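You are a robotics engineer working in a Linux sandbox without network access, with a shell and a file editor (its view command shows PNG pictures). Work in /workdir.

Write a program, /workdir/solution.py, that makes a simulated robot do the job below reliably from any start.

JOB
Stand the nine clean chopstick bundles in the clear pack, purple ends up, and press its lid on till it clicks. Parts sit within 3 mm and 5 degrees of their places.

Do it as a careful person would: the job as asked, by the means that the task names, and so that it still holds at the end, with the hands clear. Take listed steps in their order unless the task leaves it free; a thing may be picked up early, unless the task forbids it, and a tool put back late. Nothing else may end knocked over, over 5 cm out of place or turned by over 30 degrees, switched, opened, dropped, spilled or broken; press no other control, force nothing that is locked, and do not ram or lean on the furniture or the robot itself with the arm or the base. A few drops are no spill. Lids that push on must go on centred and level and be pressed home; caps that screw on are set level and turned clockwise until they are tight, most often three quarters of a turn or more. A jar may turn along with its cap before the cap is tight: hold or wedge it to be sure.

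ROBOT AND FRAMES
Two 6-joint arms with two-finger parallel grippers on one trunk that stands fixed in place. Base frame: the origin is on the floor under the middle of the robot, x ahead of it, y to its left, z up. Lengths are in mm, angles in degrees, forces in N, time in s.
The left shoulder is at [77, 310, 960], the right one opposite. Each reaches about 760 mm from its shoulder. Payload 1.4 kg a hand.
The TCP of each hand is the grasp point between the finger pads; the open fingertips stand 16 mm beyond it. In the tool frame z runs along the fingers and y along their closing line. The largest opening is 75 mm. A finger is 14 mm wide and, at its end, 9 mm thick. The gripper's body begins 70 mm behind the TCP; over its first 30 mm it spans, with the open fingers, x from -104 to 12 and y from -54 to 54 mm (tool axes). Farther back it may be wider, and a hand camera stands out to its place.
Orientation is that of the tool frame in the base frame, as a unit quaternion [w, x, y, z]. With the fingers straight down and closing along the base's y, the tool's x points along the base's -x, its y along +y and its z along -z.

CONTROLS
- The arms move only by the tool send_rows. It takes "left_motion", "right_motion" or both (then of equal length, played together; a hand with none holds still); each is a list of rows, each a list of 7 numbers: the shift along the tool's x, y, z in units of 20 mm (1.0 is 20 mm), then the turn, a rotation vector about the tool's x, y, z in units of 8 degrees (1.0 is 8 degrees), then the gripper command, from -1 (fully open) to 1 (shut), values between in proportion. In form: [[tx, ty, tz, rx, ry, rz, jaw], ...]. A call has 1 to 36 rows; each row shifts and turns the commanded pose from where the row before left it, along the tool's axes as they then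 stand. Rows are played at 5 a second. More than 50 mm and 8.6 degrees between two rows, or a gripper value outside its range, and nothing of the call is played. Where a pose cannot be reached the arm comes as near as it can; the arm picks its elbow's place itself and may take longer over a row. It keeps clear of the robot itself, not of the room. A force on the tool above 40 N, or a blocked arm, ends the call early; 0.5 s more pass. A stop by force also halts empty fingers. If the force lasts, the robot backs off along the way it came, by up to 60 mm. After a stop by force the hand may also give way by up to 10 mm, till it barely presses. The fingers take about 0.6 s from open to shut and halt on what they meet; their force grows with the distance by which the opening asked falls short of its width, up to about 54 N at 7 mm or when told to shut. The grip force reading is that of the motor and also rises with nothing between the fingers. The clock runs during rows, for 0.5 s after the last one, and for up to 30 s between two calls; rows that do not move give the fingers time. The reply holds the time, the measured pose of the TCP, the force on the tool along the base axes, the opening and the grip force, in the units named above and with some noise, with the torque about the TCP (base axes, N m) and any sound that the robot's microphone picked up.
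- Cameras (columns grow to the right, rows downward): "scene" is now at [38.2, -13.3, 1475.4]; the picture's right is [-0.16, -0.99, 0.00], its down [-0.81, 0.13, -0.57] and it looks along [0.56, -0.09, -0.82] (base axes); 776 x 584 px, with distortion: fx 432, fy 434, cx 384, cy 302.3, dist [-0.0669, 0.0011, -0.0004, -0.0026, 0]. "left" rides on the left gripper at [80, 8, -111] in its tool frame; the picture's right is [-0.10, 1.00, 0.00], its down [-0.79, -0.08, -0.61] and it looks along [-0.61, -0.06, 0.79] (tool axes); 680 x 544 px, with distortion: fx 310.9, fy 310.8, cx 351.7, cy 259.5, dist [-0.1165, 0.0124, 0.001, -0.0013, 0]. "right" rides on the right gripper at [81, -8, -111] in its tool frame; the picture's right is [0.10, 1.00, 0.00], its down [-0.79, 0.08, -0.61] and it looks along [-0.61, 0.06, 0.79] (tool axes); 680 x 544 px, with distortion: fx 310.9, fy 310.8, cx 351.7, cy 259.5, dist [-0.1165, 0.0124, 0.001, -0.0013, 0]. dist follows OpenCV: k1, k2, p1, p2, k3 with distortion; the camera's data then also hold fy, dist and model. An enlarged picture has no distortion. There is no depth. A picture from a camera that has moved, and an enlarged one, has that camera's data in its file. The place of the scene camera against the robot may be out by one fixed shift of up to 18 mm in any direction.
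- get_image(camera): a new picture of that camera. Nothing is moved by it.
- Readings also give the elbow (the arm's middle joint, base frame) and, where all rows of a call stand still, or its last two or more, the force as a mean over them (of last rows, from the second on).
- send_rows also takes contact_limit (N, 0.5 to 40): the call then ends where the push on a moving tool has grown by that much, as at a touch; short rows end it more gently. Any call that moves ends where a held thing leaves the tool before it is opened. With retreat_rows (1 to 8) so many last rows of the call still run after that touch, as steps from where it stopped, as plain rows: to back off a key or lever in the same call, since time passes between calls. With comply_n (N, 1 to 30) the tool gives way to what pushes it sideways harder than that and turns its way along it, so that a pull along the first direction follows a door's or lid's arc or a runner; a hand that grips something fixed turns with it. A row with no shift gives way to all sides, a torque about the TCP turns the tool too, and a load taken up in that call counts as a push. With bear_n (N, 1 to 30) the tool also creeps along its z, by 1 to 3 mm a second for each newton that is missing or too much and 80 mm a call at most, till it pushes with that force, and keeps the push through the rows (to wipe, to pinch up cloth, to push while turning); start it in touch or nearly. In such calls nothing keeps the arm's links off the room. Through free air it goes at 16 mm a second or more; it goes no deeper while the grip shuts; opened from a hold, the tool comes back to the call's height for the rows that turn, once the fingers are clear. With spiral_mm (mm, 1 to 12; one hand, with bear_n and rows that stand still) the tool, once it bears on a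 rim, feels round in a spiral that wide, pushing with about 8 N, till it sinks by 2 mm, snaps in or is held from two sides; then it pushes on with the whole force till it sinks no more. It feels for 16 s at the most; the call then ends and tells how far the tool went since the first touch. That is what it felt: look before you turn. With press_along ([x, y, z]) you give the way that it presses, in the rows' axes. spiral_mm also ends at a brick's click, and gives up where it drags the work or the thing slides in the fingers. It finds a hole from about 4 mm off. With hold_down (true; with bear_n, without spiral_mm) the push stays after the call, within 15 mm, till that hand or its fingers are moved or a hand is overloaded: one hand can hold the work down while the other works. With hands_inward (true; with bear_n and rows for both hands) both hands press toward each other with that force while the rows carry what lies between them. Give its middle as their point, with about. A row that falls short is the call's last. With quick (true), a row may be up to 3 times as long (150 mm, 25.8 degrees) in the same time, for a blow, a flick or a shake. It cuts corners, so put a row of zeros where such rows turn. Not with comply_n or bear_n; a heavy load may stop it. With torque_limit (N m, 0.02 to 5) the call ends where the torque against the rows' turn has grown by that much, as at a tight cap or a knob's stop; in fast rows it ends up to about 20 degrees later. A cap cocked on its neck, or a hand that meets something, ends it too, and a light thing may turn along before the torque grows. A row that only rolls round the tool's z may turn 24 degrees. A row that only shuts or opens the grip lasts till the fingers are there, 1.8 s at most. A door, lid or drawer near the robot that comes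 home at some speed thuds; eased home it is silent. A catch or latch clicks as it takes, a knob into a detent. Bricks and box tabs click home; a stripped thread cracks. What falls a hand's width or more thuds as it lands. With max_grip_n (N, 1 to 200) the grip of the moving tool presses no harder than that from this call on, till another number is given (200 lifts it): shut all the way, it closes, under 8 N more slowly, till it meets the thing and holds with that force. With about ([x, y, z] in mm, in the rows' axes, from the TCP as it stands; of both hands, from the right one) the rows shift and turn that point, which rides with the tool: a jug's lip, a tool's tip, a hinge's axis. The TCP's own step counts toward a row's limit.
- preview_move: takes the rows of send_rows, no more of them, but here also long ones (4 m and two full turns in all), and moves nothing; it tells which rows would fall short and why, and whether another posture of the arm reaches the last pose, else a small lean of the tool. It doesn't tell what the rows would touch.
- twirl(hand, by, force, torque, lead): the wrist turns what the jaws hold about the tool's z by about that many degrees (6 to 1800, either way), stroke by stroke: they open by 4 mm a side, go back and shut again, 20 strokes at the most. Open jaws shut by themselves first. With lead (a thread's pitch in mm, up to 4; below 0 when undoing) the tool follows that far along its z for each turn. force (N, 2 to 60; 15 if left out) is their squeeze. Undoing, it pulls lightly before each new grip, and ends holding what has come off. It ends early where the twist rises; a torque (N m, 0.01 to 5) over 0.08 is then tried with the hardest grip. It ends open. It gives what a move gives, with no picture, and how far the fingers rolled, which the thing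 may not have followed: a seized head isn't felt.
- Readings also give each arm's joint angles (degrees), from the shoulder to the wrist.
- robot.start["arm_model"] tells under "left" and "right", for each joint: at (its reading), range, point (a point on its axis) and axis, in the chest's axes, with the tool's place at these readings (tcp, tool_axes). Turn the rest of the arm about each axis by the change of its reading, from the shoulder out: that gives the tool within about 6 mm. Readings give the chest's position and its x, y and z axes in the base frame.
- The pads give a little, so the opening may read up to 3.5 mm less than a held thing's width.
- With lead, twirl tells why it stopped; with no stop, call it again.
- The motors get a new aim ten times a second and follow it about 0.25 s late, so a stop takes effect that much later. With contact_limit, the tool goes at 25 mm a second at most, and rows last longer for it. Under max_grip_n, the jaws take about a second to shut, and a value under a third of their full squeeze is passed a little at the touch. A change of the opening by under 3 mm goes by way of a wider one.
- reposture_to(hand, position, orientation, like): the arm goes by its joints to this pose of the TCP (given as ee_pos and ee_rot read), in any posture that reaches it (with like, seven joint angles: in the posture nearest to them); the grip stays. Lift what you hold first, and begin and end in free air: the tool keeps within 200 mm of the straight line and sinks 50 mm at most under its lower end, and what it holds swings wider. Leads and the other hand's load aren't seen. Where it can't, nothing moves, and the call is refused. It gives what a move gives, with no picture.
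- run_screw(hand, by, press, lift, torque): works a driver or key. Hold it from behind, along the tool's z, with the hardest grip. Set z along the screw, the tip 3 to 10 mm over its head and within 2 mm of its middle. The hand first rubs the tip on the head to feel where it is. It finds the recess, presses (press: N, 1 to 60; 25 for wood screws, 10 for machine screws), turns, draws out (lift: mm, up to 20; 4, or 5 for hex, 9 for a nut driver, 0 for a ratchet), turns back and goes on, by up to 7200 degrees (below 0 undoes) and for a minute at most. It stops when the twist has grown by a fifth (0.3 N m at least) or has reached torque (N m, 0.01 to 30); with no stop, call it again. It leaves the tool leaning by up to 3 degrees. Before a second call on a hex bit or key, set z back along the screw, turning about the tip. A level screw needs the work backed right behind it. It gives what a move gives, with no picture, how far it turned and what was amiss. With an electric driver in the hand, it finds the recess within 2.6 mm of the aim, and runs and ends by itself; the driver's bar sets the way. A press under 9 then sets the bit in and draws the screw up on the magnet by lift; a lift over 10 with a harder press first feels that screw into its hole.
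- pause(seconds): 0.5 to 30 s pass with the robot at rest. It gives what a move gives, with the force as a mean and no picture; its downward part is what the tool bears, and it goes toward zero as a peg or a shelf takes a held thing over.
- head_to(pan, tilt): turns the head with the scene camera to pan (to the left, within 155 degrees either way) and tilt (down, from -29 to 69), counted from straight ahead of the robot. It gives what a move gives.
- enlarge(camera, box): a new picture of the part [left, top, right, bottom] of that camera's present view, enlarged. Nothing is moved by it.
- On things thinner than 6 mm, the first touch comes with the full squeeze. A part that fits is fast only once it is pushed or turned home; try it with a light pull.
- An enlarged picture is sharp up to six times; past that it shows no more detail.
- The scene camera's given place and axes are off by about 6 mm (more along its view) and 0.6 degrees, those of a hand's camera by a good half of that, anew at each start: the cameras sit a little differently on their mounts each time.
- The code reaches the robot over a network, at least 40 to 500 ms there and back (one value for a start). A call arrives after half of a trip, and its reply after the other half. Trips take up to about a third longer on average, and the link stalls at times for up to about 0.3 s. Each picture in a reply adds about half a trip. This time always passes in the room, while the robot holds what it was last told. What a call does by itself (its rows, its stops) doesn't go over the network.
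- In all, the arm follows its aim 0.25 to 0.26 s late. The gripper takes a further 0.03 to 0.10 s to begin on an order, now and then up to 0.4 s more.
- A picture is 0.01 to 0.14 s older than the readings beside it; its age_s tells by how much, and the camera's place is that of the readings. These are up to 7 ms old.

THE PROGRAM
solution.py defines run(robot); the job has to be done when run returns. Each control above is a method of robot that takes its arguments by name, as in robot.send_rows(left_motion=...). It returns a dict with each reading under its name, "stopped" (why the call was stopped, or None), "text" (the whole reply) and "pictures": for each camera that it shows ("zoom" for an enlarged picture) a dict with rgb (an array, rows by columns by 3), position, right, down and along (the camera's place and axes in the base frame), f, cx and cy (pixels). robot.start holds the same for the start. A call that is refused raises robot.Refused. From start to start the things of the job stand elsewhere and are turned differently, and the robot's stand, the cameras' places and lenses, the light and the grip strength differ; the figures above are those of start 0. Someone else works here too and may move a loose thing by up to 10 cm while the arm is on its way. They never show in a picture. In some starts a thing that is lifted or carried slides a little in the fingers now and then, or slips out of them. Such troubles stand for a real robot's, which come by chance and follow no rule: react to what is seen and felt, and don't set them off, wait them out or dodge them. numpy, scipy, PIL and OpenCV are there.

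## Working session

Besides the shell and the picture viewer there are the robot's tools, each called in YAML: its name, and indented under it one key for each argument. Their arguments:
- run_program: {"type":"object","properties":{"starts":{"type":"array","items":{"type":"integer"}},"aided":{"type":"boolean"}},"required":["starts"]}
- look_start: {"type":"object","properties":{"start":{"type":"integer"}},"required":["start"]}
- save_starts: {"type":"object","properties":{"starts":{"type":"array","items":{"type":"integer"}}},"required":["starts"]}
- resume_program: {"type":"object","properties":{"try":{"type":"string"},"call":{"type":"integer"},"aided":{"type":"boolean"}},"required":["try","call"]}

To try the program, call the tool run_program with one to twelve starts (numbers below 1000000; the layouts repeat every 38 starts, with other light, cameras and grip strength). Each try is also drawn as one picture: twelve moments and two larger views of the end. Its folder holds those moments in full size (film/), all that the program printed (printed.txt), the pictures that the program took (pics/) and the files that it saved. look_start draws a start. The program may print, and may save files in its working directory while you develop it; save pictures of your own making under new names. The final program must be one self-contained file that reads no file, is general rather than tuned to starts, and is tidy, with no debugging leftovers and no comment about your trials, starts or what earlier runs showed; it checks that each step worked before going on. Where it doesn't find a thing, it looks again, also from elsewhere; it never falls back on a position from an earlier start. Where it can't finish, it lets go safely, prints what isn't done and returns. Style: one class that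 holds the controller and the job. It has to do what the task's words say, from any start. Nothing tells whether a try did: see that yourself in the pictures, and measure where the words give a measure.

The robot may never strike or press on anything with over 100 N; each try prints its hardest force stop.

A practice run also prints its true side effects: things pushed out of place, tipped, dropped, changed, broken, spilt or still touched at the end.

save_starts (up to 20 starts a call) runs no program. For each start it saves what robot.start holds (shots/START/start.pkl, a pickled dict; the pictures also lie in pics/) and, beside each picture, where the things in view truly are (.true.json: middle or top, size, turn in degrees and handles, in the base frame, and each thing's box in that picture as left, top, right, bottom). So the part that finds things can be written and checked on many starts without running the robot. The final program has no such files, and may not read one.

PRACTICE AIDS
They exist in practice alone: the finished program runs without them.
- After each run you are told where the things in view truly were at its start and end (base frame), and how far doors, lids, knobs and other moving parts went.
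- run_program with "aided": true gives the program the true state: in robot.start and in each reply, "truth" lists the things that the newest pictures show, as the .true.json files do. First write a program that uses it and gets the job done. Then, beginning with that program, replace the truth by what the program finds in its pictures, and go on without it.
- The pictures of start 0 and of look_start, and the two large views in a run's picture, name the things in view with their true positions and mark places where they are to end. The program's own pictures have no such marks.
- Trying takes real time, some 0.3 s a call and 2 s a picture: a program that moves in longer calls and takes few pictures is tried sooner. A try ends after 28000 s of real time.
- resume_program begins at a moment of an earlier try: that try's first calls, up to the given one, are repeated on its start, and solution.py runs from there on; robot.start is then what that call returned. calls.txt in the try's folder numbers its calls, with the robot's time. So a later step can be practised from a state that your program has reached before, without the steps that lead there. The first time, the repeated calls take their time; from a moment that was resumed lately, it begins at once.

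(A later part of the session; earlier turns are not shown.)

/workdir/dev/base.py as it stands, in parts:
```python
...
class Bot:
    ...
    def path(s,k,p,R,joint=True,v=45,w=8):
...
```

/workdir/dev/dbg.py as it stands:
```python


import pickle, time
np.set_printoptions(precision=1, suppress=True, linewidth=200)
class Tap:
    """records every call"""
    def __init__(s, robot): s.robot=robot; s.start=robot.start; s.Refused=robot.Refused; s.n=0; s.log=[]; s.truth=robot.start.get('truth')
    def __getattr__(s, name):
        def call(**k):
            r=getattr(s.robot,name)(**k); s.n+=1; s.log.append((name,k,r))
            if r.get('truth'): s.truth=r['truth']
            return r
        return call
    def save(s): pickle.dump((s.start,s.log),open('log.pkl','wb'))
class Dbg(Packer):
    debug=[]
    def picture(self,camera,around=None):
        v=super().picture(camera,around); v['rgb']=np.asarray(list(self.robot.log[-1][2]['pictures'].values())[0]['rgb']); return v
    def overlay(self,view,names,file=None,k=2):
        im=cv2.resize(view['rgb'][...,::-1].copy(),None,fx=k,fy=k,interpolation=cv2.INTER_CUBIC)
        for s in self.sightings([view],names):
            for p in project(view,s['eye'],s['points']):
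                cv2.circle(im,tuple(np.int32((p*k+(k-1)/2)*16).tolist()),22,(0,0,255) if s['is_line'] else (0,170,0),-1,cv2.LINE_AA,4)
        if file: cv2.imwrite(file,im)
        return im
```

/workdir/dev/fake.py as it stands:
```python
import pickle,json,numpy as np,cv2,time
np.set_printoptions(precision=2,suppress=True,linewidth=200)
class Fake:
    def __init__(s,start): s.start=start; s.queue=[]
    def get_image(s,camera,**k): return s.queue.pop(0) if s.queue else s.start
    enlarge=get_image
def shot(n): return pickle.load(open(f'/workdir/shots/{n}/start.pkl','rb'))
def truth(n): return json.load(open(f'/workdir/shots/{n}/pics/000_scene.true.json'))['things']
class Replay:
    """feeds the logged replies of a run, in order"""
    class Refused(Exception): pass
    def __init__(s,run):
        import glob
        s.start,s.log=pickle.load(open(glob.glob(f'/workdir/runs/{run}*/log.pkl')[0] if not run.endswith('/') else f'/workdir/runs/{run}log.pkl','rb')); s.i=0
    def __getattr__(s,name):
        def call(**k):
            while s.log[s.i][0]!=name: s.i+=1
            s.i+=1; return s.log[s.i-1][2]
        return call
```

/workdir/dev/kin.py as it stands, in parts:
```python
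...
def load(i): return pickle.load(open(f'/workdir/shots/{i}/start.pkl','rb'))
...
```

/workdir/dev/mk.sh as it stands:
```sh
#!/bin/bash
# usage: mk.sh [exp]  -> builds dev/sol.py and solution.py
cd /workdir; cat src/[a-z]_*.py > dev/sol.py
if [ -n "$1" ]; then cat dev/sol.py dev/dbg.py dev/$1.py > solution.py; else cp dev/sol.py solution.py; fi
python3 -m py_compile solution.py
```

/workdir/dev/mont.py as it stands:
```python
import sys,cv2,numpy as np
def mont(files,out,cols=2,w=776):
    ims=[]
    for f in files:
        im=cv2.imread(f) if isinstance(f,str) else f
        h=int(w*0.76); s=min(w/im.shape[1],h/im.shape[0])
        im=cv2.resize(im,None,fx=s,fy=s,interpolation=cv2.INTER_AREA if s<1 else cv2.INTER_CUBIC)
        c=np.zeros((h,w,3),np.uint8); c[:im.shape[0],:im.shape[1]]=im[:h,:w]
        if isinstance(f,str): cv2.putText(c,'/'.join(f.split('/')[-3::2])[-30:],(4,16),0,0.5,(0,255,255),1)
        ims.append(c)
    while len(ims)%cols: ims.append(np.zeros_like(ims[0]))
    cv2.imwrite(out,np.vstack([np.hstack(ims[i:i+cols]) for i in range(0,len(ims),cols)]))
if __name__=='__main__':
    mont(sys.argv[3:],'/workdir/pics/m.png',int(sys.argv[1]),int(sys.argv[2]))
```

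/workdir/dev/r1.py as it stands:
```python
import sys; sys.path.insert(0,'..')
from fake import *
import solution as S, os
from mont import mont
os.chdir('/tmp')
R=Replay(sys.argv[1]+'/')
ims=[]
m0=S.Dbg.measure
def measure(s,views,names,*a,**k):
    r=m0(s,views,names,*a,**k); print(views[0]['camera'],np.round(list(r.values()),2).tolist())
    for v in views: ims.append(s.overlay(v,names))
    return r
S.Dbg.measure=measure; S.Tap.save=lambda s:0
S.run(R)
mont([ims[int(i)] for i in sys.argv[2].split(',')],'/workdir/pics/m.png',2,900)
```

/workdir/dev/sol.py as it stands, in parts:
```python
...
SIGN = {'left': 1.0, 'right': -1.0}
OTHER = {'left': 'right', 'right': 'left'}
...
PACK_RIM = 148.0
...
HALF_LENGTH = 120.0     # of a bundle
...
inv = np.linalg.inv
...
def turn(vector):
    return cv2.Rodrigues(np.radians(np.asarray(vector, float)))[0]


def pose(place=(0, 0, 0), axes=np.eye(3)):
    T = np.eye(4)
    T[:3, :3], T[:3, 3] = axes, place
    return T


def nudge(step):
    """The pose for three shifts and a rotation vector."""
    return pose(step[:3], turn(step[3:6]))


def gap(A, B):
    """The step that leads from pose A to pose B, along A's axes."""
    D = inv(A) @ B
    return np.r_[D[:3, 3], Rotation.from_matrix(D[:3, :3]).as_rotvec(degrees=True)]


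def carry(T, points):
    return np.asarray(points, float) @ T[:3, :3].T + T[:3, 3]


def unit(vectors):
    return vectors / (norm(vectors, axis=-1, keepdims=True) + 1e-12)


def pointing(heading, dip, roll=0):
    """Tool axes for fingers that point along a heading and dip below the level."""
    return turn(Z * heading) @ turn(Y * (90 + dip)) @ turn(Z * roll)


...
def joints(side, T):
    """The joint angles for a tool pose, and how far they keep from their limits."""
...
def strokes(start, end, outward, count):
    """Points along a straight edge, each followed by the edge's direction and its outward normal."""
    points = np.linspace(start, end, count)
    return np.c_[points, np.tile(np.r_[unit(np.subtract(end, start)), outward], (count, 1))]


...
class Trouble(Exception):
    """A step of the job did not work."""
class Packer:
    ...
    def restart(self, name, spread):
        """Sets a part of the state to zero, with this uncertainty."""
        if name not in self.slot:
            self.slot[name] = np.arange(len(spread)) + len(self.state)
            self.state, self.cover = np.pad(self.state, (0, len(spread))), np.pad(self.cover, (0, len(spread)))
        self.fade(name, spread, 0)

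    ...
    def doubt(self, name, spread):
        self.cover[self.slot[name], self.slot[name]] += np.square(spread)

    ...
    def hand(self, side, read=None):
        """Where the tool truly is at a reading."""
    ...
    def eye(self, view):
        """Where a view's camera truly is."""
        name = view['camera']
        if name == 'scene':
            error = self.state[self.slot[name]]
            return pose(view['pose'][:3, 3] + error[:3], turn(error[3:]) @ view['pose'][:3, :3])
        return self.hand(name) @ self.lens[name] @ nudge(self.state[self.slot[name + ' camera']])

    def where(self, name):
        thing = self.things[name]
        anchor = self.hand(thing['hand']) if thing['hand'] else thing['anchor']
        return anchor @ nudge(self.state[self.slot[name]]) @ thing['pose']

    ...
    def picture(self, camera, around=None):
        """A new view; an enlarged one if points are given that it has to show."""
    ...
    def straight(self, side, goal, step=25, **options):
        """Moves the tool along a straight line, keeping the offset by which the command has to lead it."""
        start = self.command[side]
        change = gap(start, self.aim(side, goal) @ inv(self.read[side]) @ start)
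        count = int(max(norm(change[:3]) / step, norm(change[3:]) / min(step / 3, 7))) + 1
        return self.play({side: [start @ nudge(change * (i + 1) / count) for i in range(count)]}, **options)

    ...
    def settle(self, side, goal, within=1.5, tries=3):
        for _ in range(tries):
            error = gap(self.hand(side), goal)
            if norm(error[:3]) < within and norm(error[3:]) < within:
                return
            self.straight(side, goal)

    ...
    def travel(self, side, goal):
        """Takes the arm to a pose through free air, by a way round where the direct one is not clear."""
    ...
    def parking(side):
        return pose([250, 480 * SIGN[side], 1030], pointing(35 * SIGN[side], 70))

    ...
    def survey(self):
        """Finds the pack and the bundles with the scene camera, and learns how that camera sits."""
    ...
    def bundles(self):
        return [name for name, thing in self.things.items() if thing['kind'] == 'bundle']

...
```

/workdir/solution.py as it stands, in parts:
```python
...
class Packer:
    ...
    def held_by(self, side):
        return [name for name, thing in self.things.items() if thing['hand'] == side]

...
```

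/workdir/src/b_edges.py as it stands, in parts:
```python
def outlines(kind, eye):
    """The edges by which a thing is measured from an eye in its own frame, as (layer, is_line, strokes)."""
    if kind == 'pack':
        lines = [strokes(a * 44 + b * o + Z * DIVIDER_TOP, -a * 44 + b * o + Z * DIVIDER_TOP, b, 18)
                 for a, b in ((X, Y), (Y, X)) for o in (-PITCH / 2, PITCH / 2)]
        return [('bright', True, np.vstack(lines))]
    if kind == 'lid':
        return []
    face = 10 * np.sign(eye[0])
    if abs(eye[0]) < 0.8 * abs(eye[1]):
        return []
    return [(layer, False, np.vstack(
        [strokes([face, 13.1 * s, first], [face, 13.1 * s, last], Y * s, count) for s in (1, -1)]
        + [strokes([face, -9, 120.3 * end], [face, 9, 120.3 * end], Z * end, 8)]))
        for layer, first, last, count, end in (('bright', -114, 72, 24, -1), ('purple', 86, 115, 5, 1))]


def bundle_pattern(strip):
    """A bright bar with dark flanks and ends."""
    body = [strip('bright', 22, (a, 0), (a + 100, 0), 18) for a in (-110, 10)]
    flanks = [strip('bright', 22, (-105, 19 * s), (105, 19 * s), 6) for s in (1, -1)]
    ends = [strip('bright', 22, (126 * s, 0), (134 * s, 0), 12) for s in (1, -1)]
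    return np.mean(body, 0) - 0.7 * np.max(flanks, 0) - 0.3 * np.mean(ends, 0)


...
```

View /workdir/pics/m.png

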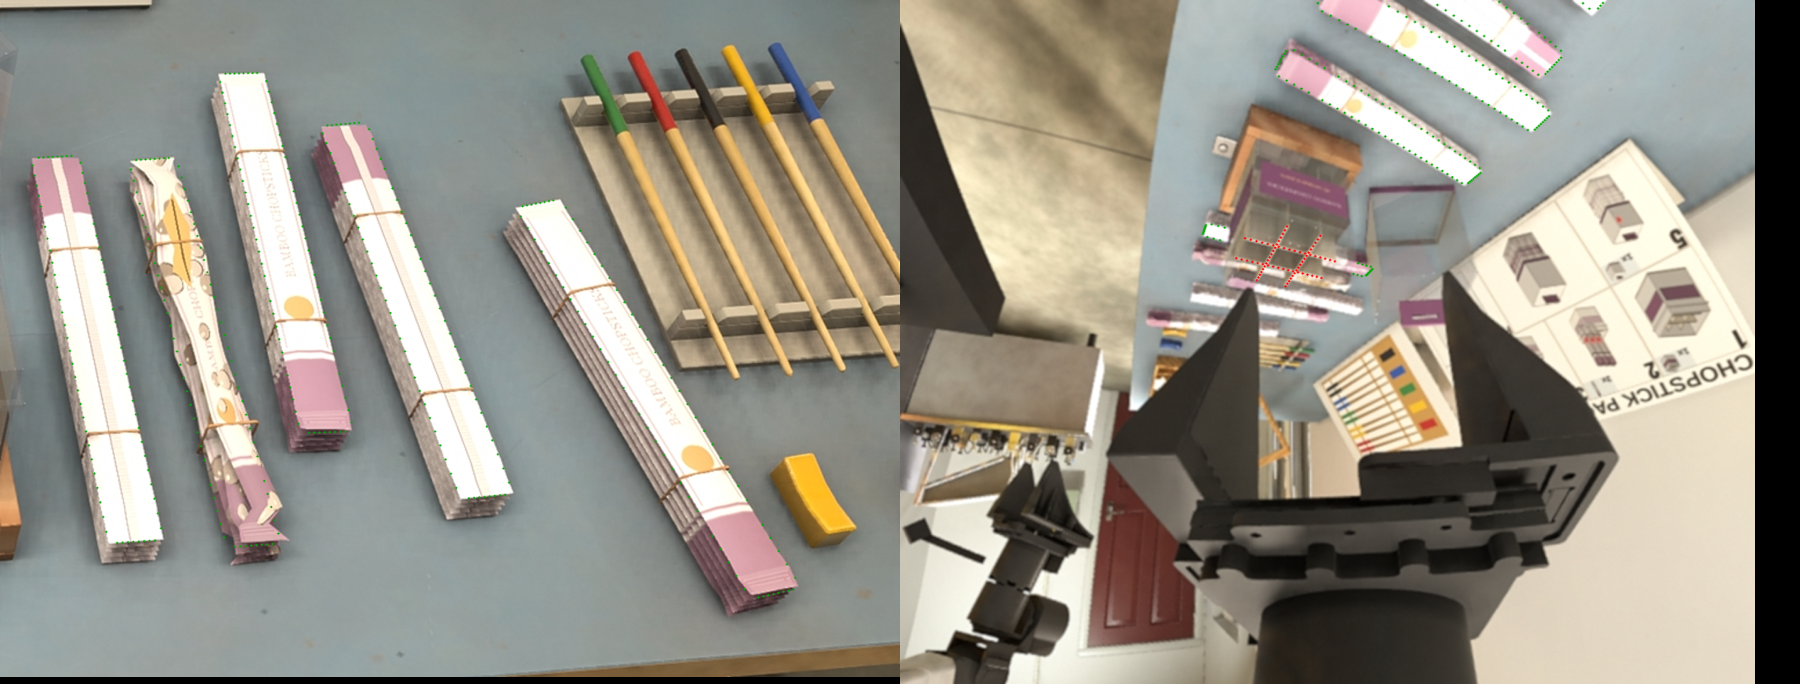

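```bash
cd /workdir/dev && python3 - <<'E'
s=open('../src/b_edges.py').read()
a=s.index("    face = 10 * np.sign(eye[0])"); b=s.index("def bundle_pattern")
s=s[:a]+'''    face = 10 * np.sign(eye[0])
    corners = np.array([[x, y, 0] for x in (-10, 10) for y in (-13.1, 13.1)])
    bearing = np.cross(unit(corners - eye * [1, 1, 0]), unit(-eye * [1, 1, 0]))[:, 2]
    rims = corners[[bearing.argmin(), bearing.argmax()]]
    found = [('purple', False, np.vstack([strokes(rim + Z * 86, rim + Z * 114, unit(rim - rims.mean(0)), 5)
                                          for rim in rims]))]
    if abs(eye[0]) > 0.8 * abs(eye[1]):
        sides = [strokes([face, 13.1 * s, -114], [face, 13.1 * s, 72], Y * s, 24) for s in (1, -1)]
        ends = [strokes([face, -9, 120.3 * s], [face, 9, 120.3 * s], Z * s, 8) for s in (1, -1)]
        found.append(('bright', False, np.vstack(sides + ends)))
    return found


'''+s[b:]
open('../src/b_edges.py','w').write(s)
E
./mk.sh exp_a; python3 r1.py 008_start26 2,3
```

```text
scene [0.99, 0.58, 0.44, 0.97, 0.97, 1.0, 0.86, 0.97, 0.97, 0.97, 1.0]
[0.44, 0.58, 0.86, 0.97, 0.97, 0.97, 0.97, 0.97, 0.99, 1.0, 1.0]
skip left 0
left [0.96, 0.44, 0.4, 0.93, 0.91, 0.79, 0.9]
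l 0.90 left [0.89, 0.53, 0.7, 0.84, 0.95, 0.74]
l 0.79 skip right 0
right [0.96, 0.34, 1.0, 0.88, 0.96]
r 0.96 right [0.75, 0.34, 1.0, 0.95, 0.88]
r 0.88 
```

View /workdir/pics/m.png

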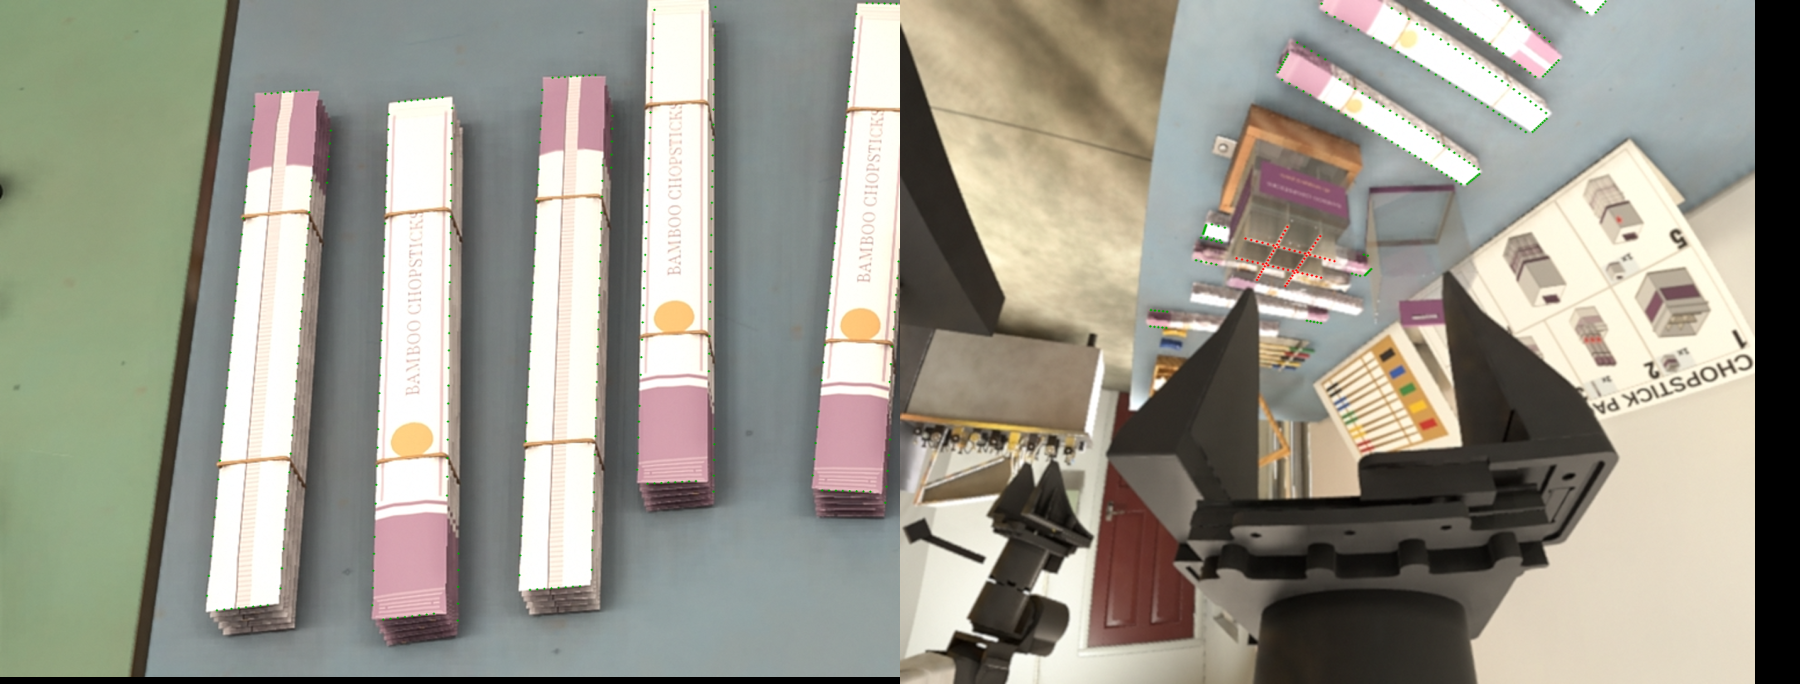

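```bash
cd /workdir/src && python3 - <<'E'
s=open('b_edges.py').read()
s=s.replace("""        sides = [strokes([face, 13.1 * s, -114], [face, 13.1 * s, 72], Y * s, 24) for s in (1, -1)]
""","""        sides = [strokes([face, 13.1 * s, -114], [face, 13.1 * s, 72], Y * s, 28) for s in (1, -1)
                 if eye[1] * s - 13 < 0.03 * abs(eye[0])]
""")
open('b_edges.py','w').write(s)
E
cat > f_pick.py <<'E'
    # ------------------------------------------------------------------ picking up and handing over

    def resting(self):
        return [name for name, thing in self.things.items() if not thing['hand'] and thing['kind'] != 'lid']

    def vantages(self, side, target, headings, dips, distances):
        """Reachable, free tool poses from which the hand's camera sees the target ahead of its fingers."""
        room = self.room(side)
        for distance, heading, dip in itertools.product(distances, headings, dips):
            eye = target - pointing(heading, dip)[:, 2] * distance
            T = pose(eye, pointing(heading, dip + 14)) @ pose(-self.lens[side][:3, 3])
            if joints(side, T)[1] > 6 and room(T) > 35:
                yield T

    def calibrate(self, side):
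        """Learns how far off an arm reads, from its camera's views of the things on the table."""
        target = carry(self.where('pack'), [30, 150 * SIGN[side], 30])
        for headings, dips in (((-15, -30), (65, 55, 45)), ((-70, -55), (50, 40))):
            for T in itertools.islice(self.vantages(side, target, np.multiply(headings, SIGN[side]), dips, (340, 300)), 1):
                self.travel(side, T)
                self.shares = self.measure([self.picture(side)], self.resting(), (8, 5, 3, 2), rough=True)

    def attach(self, name, side, grip):
        """Records that a hand has shut on a thing at about this grip; the pads have centred it."""
        slip = gap(pose(), inv(self.hand(side)) @ self.where(name) @ grip) * [1, 0, 1, 0, 1, 0]
        self.things[name].update(hand=side, pose=nudge(slip) @ inv(grip))
        self.restart(name, [2, 0.5, 2, 0.4, 2, 0.4])

    def bundle_grip(self, name):
        """The hand, and its pose in the bundle's frame, that takes a lying bundle most easily."""
        T, choices = self.where(name), []
        for side, way, along, tilt, lean in itertools.product(
                SIGN, (1, -1), range(-80, 21, 20), (0, 10, 20, 28), (0, 7, -7, 14, -14)):
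            grip = pose([8, 0, along], turn(Z * lean) @ np.c_[way * Z, way * Y, -X] @ turn(Y * -tilt))
            margin = min(joints(side, pose(Z * up) @ T @ grip)[1] for up in (0, 60))
            if margin > 6 and along <= 20 * way:
                cost = abs(along) / 8 + tilt / 5 + abs(lean) + 200 / margin - SIGN[side] * T[1, 3] / 50
                choices.append((cost, side, grip))
        rooms = {side: self.room(side, [name, OTHER[side]] + [n for n in self.bundles() if n != name], 38)
                 for side in SIGN}
        for cost, side, grip in sorted(choices, key=lambda choice: choice[0]):
            if min(rooms[side](pose(Z * up) @ T @ grip) for up in (0, 40, 80)) > 10:
                return side, grip
        raise Trouble('no hand reaches the bundle')

    def pick(self, name):
        side, grip = self.bundle_grip(name)
        self.jaw[side] = 0.0
        self.travel(side, pose(Z * 60) @ self.where(name) @ grip)
        self.doubt(name, [2, 2, 0, 0, 0, 1])
        self.shares = self.measure([self.picture(side)], self.resting())
        goal = self.where(name) @ grip
        self.straight(side, pose(Z * 30) @ goal, 10)
        self.settle(side, pose(Z * 28) @ goal)
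        self.straight(side, goal, 8)
        self.settle(side, goal, 3, 1)
        self.debug.append(gap(goal, self.hand(side)))
        self.grip(side, 0)
        self.attach(name, side, grip)
        self.straight(side, pose(Z * 60) @ goal)
        return side

    def hand_over(self, name):
        """Passes a bundle to the other hand, which takes it by its purple end."""
        giver = self.things[name]['hand']
        taker = OTHER[giver]
        held = inv(self.hand(giver)) @ self.where(name)
        mirror = np.diag([1, SIGN[giver], 1, 1])
        meeting = nudge([385, 30, 1183, -19, -46, 78] if held[0, 2] > 0 else [380, 20, 1109, 59, 49, 83])
        self.travel(giver, mirror @ meeting @ mirror @ inv(held))
        grip = pose([0, 0, 96], np.c_[-Z, Y, X] @ turn(Y * 6))
        self.jaw[taker] = -0.6
        self.travel(taker, self.where(name) @ grip @ pose(Z * -55))
        self.doubt(name, [3, 0, 1, 0, 2, 0])
        self.shares = self.measure([self.picture(giver), self.picture(taker)], [name], (8, 5, 3, 2))
        goal = self.where(name) @ grip
        self.straight(taker, goal, 12)
        self.settle(taker, goal)
        self.debug.append(gap(goal, self.hand(taker)))
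        self.grip(taker, 0)
        self.grip(giver, 55)
        self.attach(name, taker, grip)
        self.straight(giver, self.hand(giver) @ pose(Z * -55))
        return taker

E
cat > /workdir/dev/exp_b.py <<'E'
def run(robot):
    t=Tap(robot); P=Dbg(t)
    try:
        P.survey()
        for side in SIGN:
            P.calibrate(side); P.travel(side,P.parking(side))
        pack=P.where('pack')
        name=min(P.bundles(),key=lambda n:abs(P.where(n)[1,3]-pack[1,3]+115))
        P.debug.clear()
        P.pick(name); print('pick',P.debug[-1],P.opening)
        side=P.hand_over(name); print('take',P.debug[-1],P.opening,P.shares)
        free=OTHER[side]
        P.travel(free,P.parking(free))
        for az in(-90*SIGN[side],0):
            B=pack@pose([31,-31*SIGN[side],PACK_RIM+HALF_LENGTH+12],turn(Z*az))
            P.travel(side,B@inv(P.where(name))@P.hand(side))
            for T in P.vantages(free,carry(pack,[0,0,150]),np.multiply([45,30,60,15] if az else [70,55,40],SIGN[side]),(35,25,45),(240,280)):
                P.travel(free,T); break
            V=[P.picture(side),P.picture(free),P.picture('scene',carry(pack,[[-60,-60,60],[60,60,330]]))]
    finally: t.save()
E
cd /workdir && dev/mk.sh exp_b
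```

```text
(no output)
```

run_program:
  starts: [0]

```text
start 0: the program ran to its end; ended at 79 s after 43 calls; force stops 0; side effects: bundle is still touched; picture: runs/009_start0/film.png
truly, at the start (base frame, mm): chopstick bundle middle [479.0, 67.0, 752.0], turned -88.0 degrees; chopstick bundle middle [498.0, 123.0, 752.0], turned -91.0 degrees; chopstick bundle middle [476.0, 175.0, 752.0], turned -93.0 degrees; chopstick bundle middle [483.0, 236.0, 752.0], turned -91.0 degrees; chopstick bundle middle [465.0, 284.0, 752.0], turned -91.0 degrees; chopstick bundle middle [514.0, -170.0, 752.0], turned -86.0 degrees; chopstick bundle middle [497.0, -280.0, 752.0], turned -89.0 degrees; chopstick bundle middle [460.0, -338.0, 752.0], turned -91.0 degrees; chopstick bundle middle [549.0, -400.0, 752.0], turned -94.0 degrees; clear lid middle [590.0, -42.0, 822.0], turned -27.0 degrees; yellow chopstick rest middle [370.0, -505.0, 748.0], turned 5.0 degrees; scrap tray middle [385.0, 545.0, 752.0], turned -90.0 degrees; blue chopstick rest middle [370.0, -575.0, 748.0], turned -6.0 degrees; thumb nut middle [510.0, 425.0, 747.0], turned -90.0 degrees; thumb nut middle [510.0, 475.0, 747.0], turned -90.0 degrees; element cover middle [470.0, 600.0, 747.0], turned -90.0 degrees
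truly, at the end (base frame, mm): chopstick bundle middle [479.0, 67.0, 752.0], turned -88.0 degrees; chopstick bundle middle [498.0, 123.0, 752.0], turned -91.0 degrees; chopstick bundle middle [476.0, 175.0, 752.0], turned -93.0 degrees; chopstick bundle middle [483.0, 236.0, 752.0], turned -91.0 degrees; chopstick bundle middle [465.0, 284.0, 752.0], turned -91.0 degrees; chopstick bundle middle [495.0, -106.0, 1007.0], turned 67.0 degrees; chopstick bundle middle [497.0, -280.0, 752.0], turned -89.0 degrees; chopstick bundle middle [460.0, -338.0, 752.0], turned -91.0 degrees; chopstick bundle middle [549.0, -400.0, 752.0], turned -94.0 degrees; clear lid middle [590.0, -42.0, 822.0], turned -27.0 degrees; clear pack middle [435.0, -51.0, 818.0], turned -90.0 degrees; spoilt bundle middle [483.0, -224.0, 752.0], turned -89.0 degrees
pick [-1.1  1.  -2.   0.  -0.3 -0. ] {'left': 75.1, 'right': 24.9}
take [ 0.1 -1.   0.   0.1 -0.1  0.4] {'left': 25.1, 'right': 54.7} {'bundle 1': np.float64(0.7272727272727273)}
```

```bash
cd /workdir && ls runs/009_start0/pics/*.png | tail -8 | tr '\n' ' ' && python3 dev/mont.py 3 600 $(ls runs/009_start0/pics/*.png | tail -9)
```

```text
runs/009_start0/pics/034_right.png runs/009_start0/pics/035_left.png runs/009_start0/pics/047_left.png runs/009_start0/pics/048_right.png runs/009_start0/pics/049_zoom.png runs/009_start0/pics/051_left.png runs/009_start0/pics/052_right.png runs/009_start0/pics/053_zoom.png 
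```

View /workdir/pics/m.png

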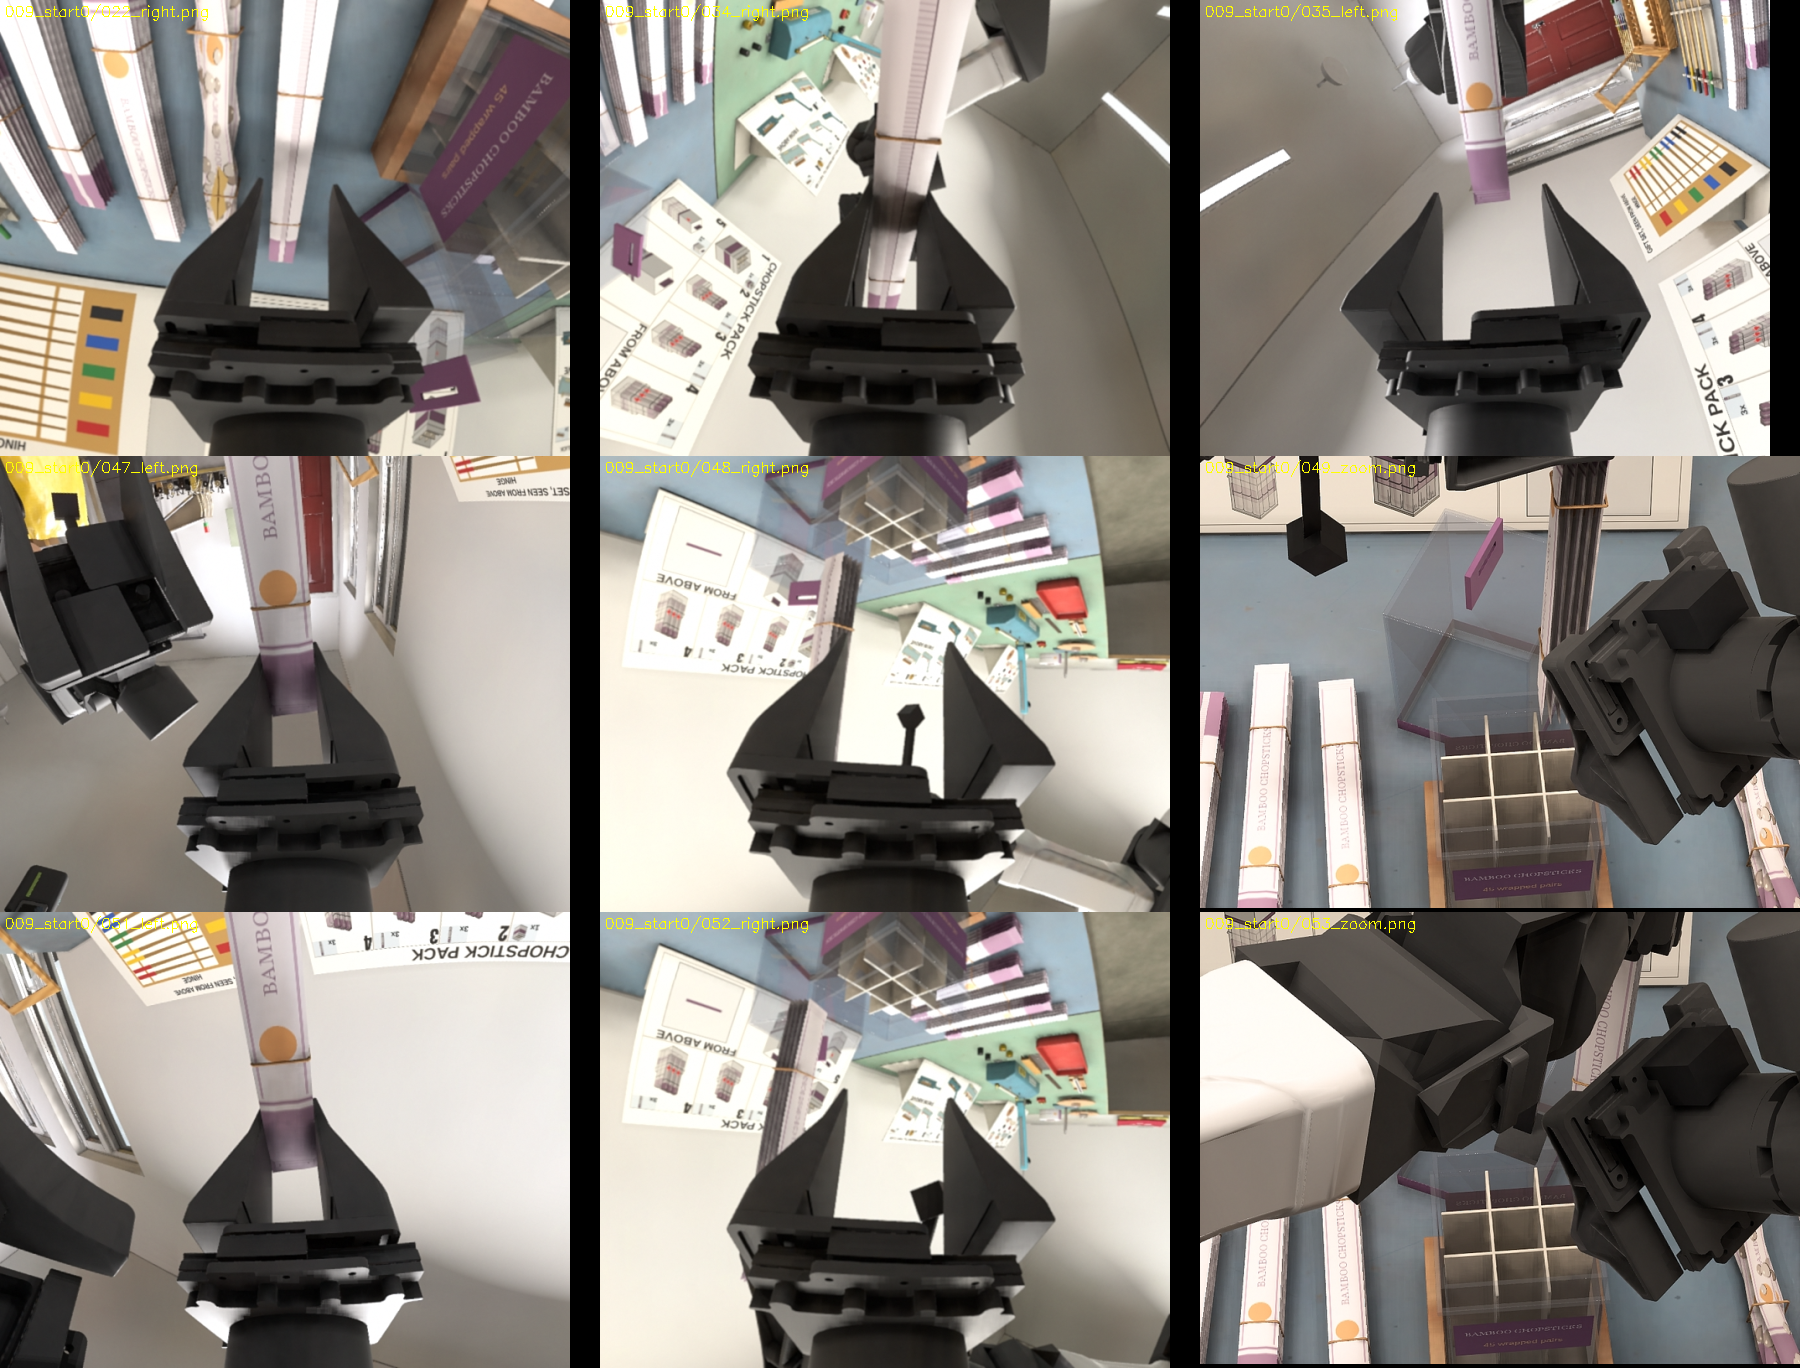

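```bash
cd /workdir/dev && cat > r2.py <<'E'
import sys; sys.path.insert(0,'..')
from fake import *
import solution as S, os
from solution import *
os.chdir('/tmp')
R=Replay(sys.argv[1]+'/'); S.Tap.save=lambda s:0
t0=S.Dbg.travel; keep=[]
def travel(s,side,goal):
    t0(s,side,goal); keep[:]=[s]; print(side,'miss',gap(goal,s.hand(side)),'cmd-read',gap(s.read[side],s.command[side]),'q',joints(side,s.read[side])[0].round())
S.Dbg.travel=travel
S.run(R); P=keep[0]
print(P.where(P.held_by('left')[0])[:3,3],P.where('pack')[:3,3]); 
for k in('scene','left','right','left camera','right camera'): print(k,P.state[P.slot[k]])
E
python3 r2.py 009_start0; sed -n '1,200p' ../runs/009_start0/calls.txt | tail -8 | cut -c1-200
```

```text
left miss [ 1.3  0.9 -0.7  0.3 -0.4  0.4] cmd-read [-1.2 -0.9  0.7 -0.3  0.4 -0.4] q [-27.  26.  70.  73.   2. -12.]
left miss [ 0.2 -0.4  1.9  0.4  0.7 -0.3] cmd-read [-0.3  0.4 -1.9 -0.4 -0.7  0.3] q [-13.  17.  88.  61. -21.  53.]
left miss [-2.5 -0.5  0.5  0.3 -0.3  0.5] cmd-read [ 2.5  0.5 -0.5 -0.3  0.3 -0.5] q [ 39.  -8. 100.  68.  -0.   3.]
right miss [ 2.1  2.9 -0.6 -0.4  0.1 -0.2] cmd-read [-2.1 -2.9  0.5  0.4 -0.1  0.2] q [18. 20. 78. 70. -0.  2.]
right miss [ 0.3 -1.2  2.   0.2  0.4  0.3] cmd-read [-0.3  1.3 -1.9 -0.2 -0.4 -0.3] q [ -2.  16.  89.  69.  23. -72.]
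right miss [-2.   1.3  1.5 -0.3  0.1 -0.5] cmd-read [ 2.3 -1.3 -1.4  0.3 -0.1  0.5] q [-43.  -4.  97.  71.   1.  -9.]
right miss [ 2.2  0.7 -4.4 -0.5 -0.1 -0.4] cmd-read [-2.3 -0.6  4.3  0.5  0.1  0.3] q [17. 49. 71. 54. -3. 10.]
pick [-1.1  1.  -2.   0.  -0.3 -0. ] {'left': 75.1, 'right': 24.9}
right miss [ 0.1 -4.  -0.5  0.9 -0.5  0.9] cmd-read [-0.2  4.2  0.5 -1.   0.4 -0.9] q [ 16.   3. 120. -20.  62.  59.]
left miss [-0.6 -5.1 -0.8  0.1 -0.5  0.1] cmd-read [ 0.6  5.1  0.8 -0.1  0.5 -0.1] q [ -13.   46.   74.  -75.  -80. -116.]
take [ 0.2 -1.   0.1  0.1 -0.1  0.4] {'left': 25.1, 'right': 54.7} {'bundle 1': np.float64(0.7171717171717171)}
right miss [ 2.   0.5  3.1 -0.4  0.4  0.1] cmd-read [-1.7 -0.7 -3.1  0.4 -0.4 -0. ] q [-42.  -5.  99.  71.   1.  -9.]
left miss [ 8.6  3.3  0.5  0.   0.5 -1. ] cmd-read [-8.5 -3.6 -0.6 -0.  -0.5  1. ] q [-28.  28.  78.  -4. -61.   7.]
right miss [ 1.9 -0.4 -0.8  0.3  0.4  0.2] cmd-read [-1.9  0.4  0.8 -0.3 -0.4 -0.2] q [ 28.  -8. 124.  19.  12. -12.]
left miss [ 12.6 -28.2  35.   22.7   4.1   4.1] cmd-read [ -8.5  13.5 -44.6 -22.6  -4.7  -4.1] q [-50.  26.  80.  -4.  27.  -6.]
[ 484.4  -90.9 1003.5] [427.3 -37.6 740.2]
scene [-5.2  1.7 11.  -0.4 -0.4  0.4]
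left [  0.4  -0.7  -0.   -0.2  -1.2   1.6  -0.    0.   -0.    0.  -11.3   8.4  -5.1   0.2  -0.8   0.4]
right [ -0.1  -1.    0.6  -3.9   1.9   1.5   0.   -0.   -0.    0.  -18.8   7.6   1.9  -0.4  -0.1  -0.1]
left camera [ 2.4 -0.1 -3.6 -0.2  0.1 -0. ]
right camera [-1.1  2.4  4.   0.   0.2  0.2]
36 74.6 s send_rows
37 74.7 s get_image
38 74.9 s get_image
39 75.1 s enlarge
40 78.0 s send_rows
41 78.2 s get_image
42 78.3 s get_image
43 78.5 s enlarge
```

```bash
cd /workdir/dev && python3 - <<'E'
from fake import *
from sol import *
st,log=pickle.load(open('../runs/009_start0/log.pkl','rb'))
n,k,r=log[39]; print(r['text'][:900]); print(np.array(k['left_motion']).round(2))
print(log[30][2]['text'][:700])
E
```

```text
time: 78.0
left_ee_pos: [501.5, -110.1, 1102.1]
left_ee_rot: [0.629, 0.141, 0.753, -0.129]
left_wrist_force: [0.2, -1.2, -0.6]
left_wrist_torque: [-0.05, -0.02, -0.02]
left_gripper_width: 25.1
left_gripper_force: 54.0
left_joint angles: [49.7, 25.8, 0.0, 79.9, -4.4, 117.1, 6.2]
left_elbow: [148.7, 198.8, 1199.8]
left hand out of reach, approached as far as the arm can: row 11 (row 11: the arm would meet the other arm; short by 11.0 mm and 7.0 degrees)
right_ee_pos: [376.8, -105.8, 975.0]
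right_ee_rot: [0.374, -0.35, 0.847, 0.144]
right_wrist_force: [0.8, 0.9, -0.2]
right_wrist_torque: [-0.04, 0.0, -0.02]
right_gripper_width: 54.7
right_gripper_force: 0.1
right_joint angles: [27.8, -8.4, 0.0, 123.5, 18.9, 78.4, -12.3]
right_elbow: [42.1, -310.0, 1222.2]
left joints allow a turn about the tool's z of: [0.0, -60.0]
chest position: [-0.1, 0.0, 960.0]
chest axes: [[1.0, 0.0, 0.0], [0.0, 1.0, 
[[ 0.11  0.45  0.64 -0.85  0.14 -0.15  1.  ]
 [ 0.08  0.35  0.57 -0.85  0.12 -0.14  1.  ]
 [ 0.06  0.26  0.47 -0.86  0.09 -0.14  1.  ]
 [ 0.04  0.18  0.36 -0.86  0.06 -0.13  1.  ]
 [ 0.02  0.13  0.24 -0.86  0.03 -0.13  1.  ]
 [ 0.01  0.09  0.12 -0.86  0.   -0.13  1.  ]
 [-0.    0.08 -0.01 -0.86 -0.03 -0.13  1.  ]
 [-0.02  0.08 -0.15 -0.86 -0.06 -0.13  1.  ]
 [-0.03  0.11 -0.27 -0.86 -0.09 -0.13  1.  ]
 [-0.05  0.16 -0.4  -0.86 -0.11 -0.13  1.  ]
 [-0.07  0.23 -0.51 -0.85 -0.14 -0.13  1.  ]
 [-0.09  0.31 -0.6  -0.85 -0.17 -0.14  1.  ]
 [-0.13  0.41 -0.69 -0.84 -0.2  -0.14  1.  ]]
time: 61.8
left_ee_pos: [481.3, -29.9, 1142.9]
left_ee_rot: [-0.096, -0.131, -0.646, 0.746]
left_wrist_force: [1.2, -0.4, 0.1]
left_mean force: [1.89, 0.21, 0.0]
left_wrist_torque: [-0.04, 0.02, -0.01]
left_gripper_width: 25.1
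left_gripper_force: 54.2
left_joint angles: [19.3, 40.7, 0.0, 76.6, -54.3, 16.9, 97.3]
left_elbow: [243.4, 235.5, 1161.3]
right_ee_pos: [386.1, -37.7, 1092.4]
right_ee_rot: [0.182, -0.052, 0.741, 0.644]
right_wrist_force: [0.2, -1.1, 0.1]
right_mean force: [0.39, -0.25, -0.12]
right_wrist_torque: [0.05, 0.02, -0.02]
right_gripper_width: 24.9
right_gripper_force: 53.5
right_joint angles: [15.7, 3.3, 0.0, 119.5, -20.1, 28.1, 58.9]
right_elbow: [96.4, -290.0, 1225.1]
left
```

```bash
cd /workdir/dev && python3 - <<'E'
from fake import *
from sol import *
for tilt in(0,6,12):
  print('tilt',tilt)
  grip=pose([0,0,102],np.c_[-Z,Y,X]@turn(Y*tilt))
  for px in(335,385,435,485):
    out=[]
    for py in(-150,-100,-50,0,50):
        o=[]
        for side,s in SIGN.items():
            m=[joints(side,pose([px+dx,py+dy*s,z+120],turn(Z*-90*s))@grip)[1] for dx in(-31,31) for dy in(-31,31) for z in(780,900)]
            m2=joints(side,pose([px-10,py+90*s,905+120],turn(Z*-90*s))@grip)[1]
            m3=joints(side,pose([px,py,1165],pointing(-90*s,tilt)))[1]
            o.append('%3d/%3d/%3d'%(min(m),m2,m3))
        out.append(' '.join(o))
    print(px,' | '.join(out))
im=cv2.imread('../runs/009_start0/pics/049_zoom.png')[...,::-1]
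L=np.log(cv2.GaussianBlur(np.float32(im),(0,0),1)+12); w=np.clip(128+500*(L[...,0]-L[...,2]),0,255).astype(np.uint8)
a=np.hstack([im[:400,350:560,::-1],cv2.cvtColor(w[:400,350:560],8)])
im=cv2.imread('../runs/009_start0/pics/047_left.png')[...,::-1]
L=np.log(cv2.GaussianBlur(np.float32(im),(0,0),1)+12); w=np.clip(128+1500*((L[...,0]+L[...,2])/2-L[...,1]),0,255).astype(np.uint8)
a=np.hstack([a,im[:400,250:450,::-1],cv2.cvtColor(w[:400,250:450],8)])
cv2.imwrite('../pics/m.png',cv2.resize(a,None,fx=1.6,fy=1.6,interpolation=cv2.INTER_CUBIC))
E
```

```text
tilt 0
335  32/ 34/ 43 -144/-114/-106 |  30/ 26/ 38  -1/-115/  4 |  24/ 17/ 31   7/-115/ 14 |  16/  7/ 23  16/  7/ 23 |   7/-115/ 14  24/ 17/ 31
385  33/ 29/ 39 -138/-109/-101 |  27/ 22/ 33  -1/-110/  3 |  21/ 14/ 27   6/-111/ 12 |  14/  5/ 20  14/  5/ 20 |   6/-111/ 12  21/ 14/ 27
435  29/ 25/ 35 -132/-101/-91 |  24/ 19/ 29  -1/-103/  3 |  18/ 12/ 24   5/-104/ 10 |  12/  4/ 17  12/  4/ 17 |   5/-104/ 10  18/ 12/ 24
485   8/ 23/ 26 -122/-82/-78 |  21/ 17/ 26  -1/-81/  2 |  16/ 10/ 21   4/-86/  9 |  10/  4/ 15  10/  4/ 15 |   4/-86/  9  16/ 10/ 21
tilt 6
335  38/ 35/ 44 -46/-61/-25 |  32/ 27/ 39   4/-50/  8 |  25/ 19/ 32  10/  1/ 16 |  18/ 10/ 25  18/ 10/ 25 |  10/  1/ 16  25/ 19/ 32
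385  34/ 30/ 40 -48/-64/-26 |  28/ 24/ 34   4/-51/  7 |  22/ 16/ 28   9/  0/ 14 |  15/  8/ 21  15/  8/ 21 |   9/  0/ 14  22/ 16/ 28
435  27/ 27/ 36 -64/-71/-32 |  25/ 20/ 31   4/-56/  6 |  20/ 14/ 25   8/ -2/ 12 |  14/  7/ 19  14/  7/ 19 |   8/ -2/ 12  20/ 14/ 25
485  -8/ 24/  6 -59/-82/-40 |  14/ 18/ 26 -13/-68/  5 |  18/ 12/ 22   7/-11/ 11 |  12/  7/ 17  12/  7/ 17 |   7/-11/ 11  18/ 12/ 22
tilt 12
335  40/ 37/ 46 -30/-52/-13 |  34/ 30/ 41  10/-35/ 13 |  28/ 22/ 35  14/  5/ 20 |  21/ 14/ 28  21/ 14/ 28 |  14/  5/ 20  28/ 22/ 35
385  36/ 33/ 41 -30/-53/-15 |  31/ 26/ 36   9/-34/ 12 |  25/ 20/ 31  13/  4/ 18 |  19/ 13/ 24  19/ 13/ 24 |  13/  4/ 18  25/ 20/ 31
435   6/ 29/ 17 -46/-61/-23 |  28/ 23/ 33   1/-38/ 11 |  23/ 18/ 27  13/  0/ 16 |  17/ 12/ 22  17/ 12/ 22 |  13/  0/ 16  23/ 18/ 27
485 -28/ 26/-15 -43/-67/-31 |  -7/ 21/  2 -15/-50/  1 |   9/ 16/ 16  11/-10/ 15 |  16/ 12/ 20  16/ 12/ 20 |  11/-10/ 15   9/ 16/ 16
```

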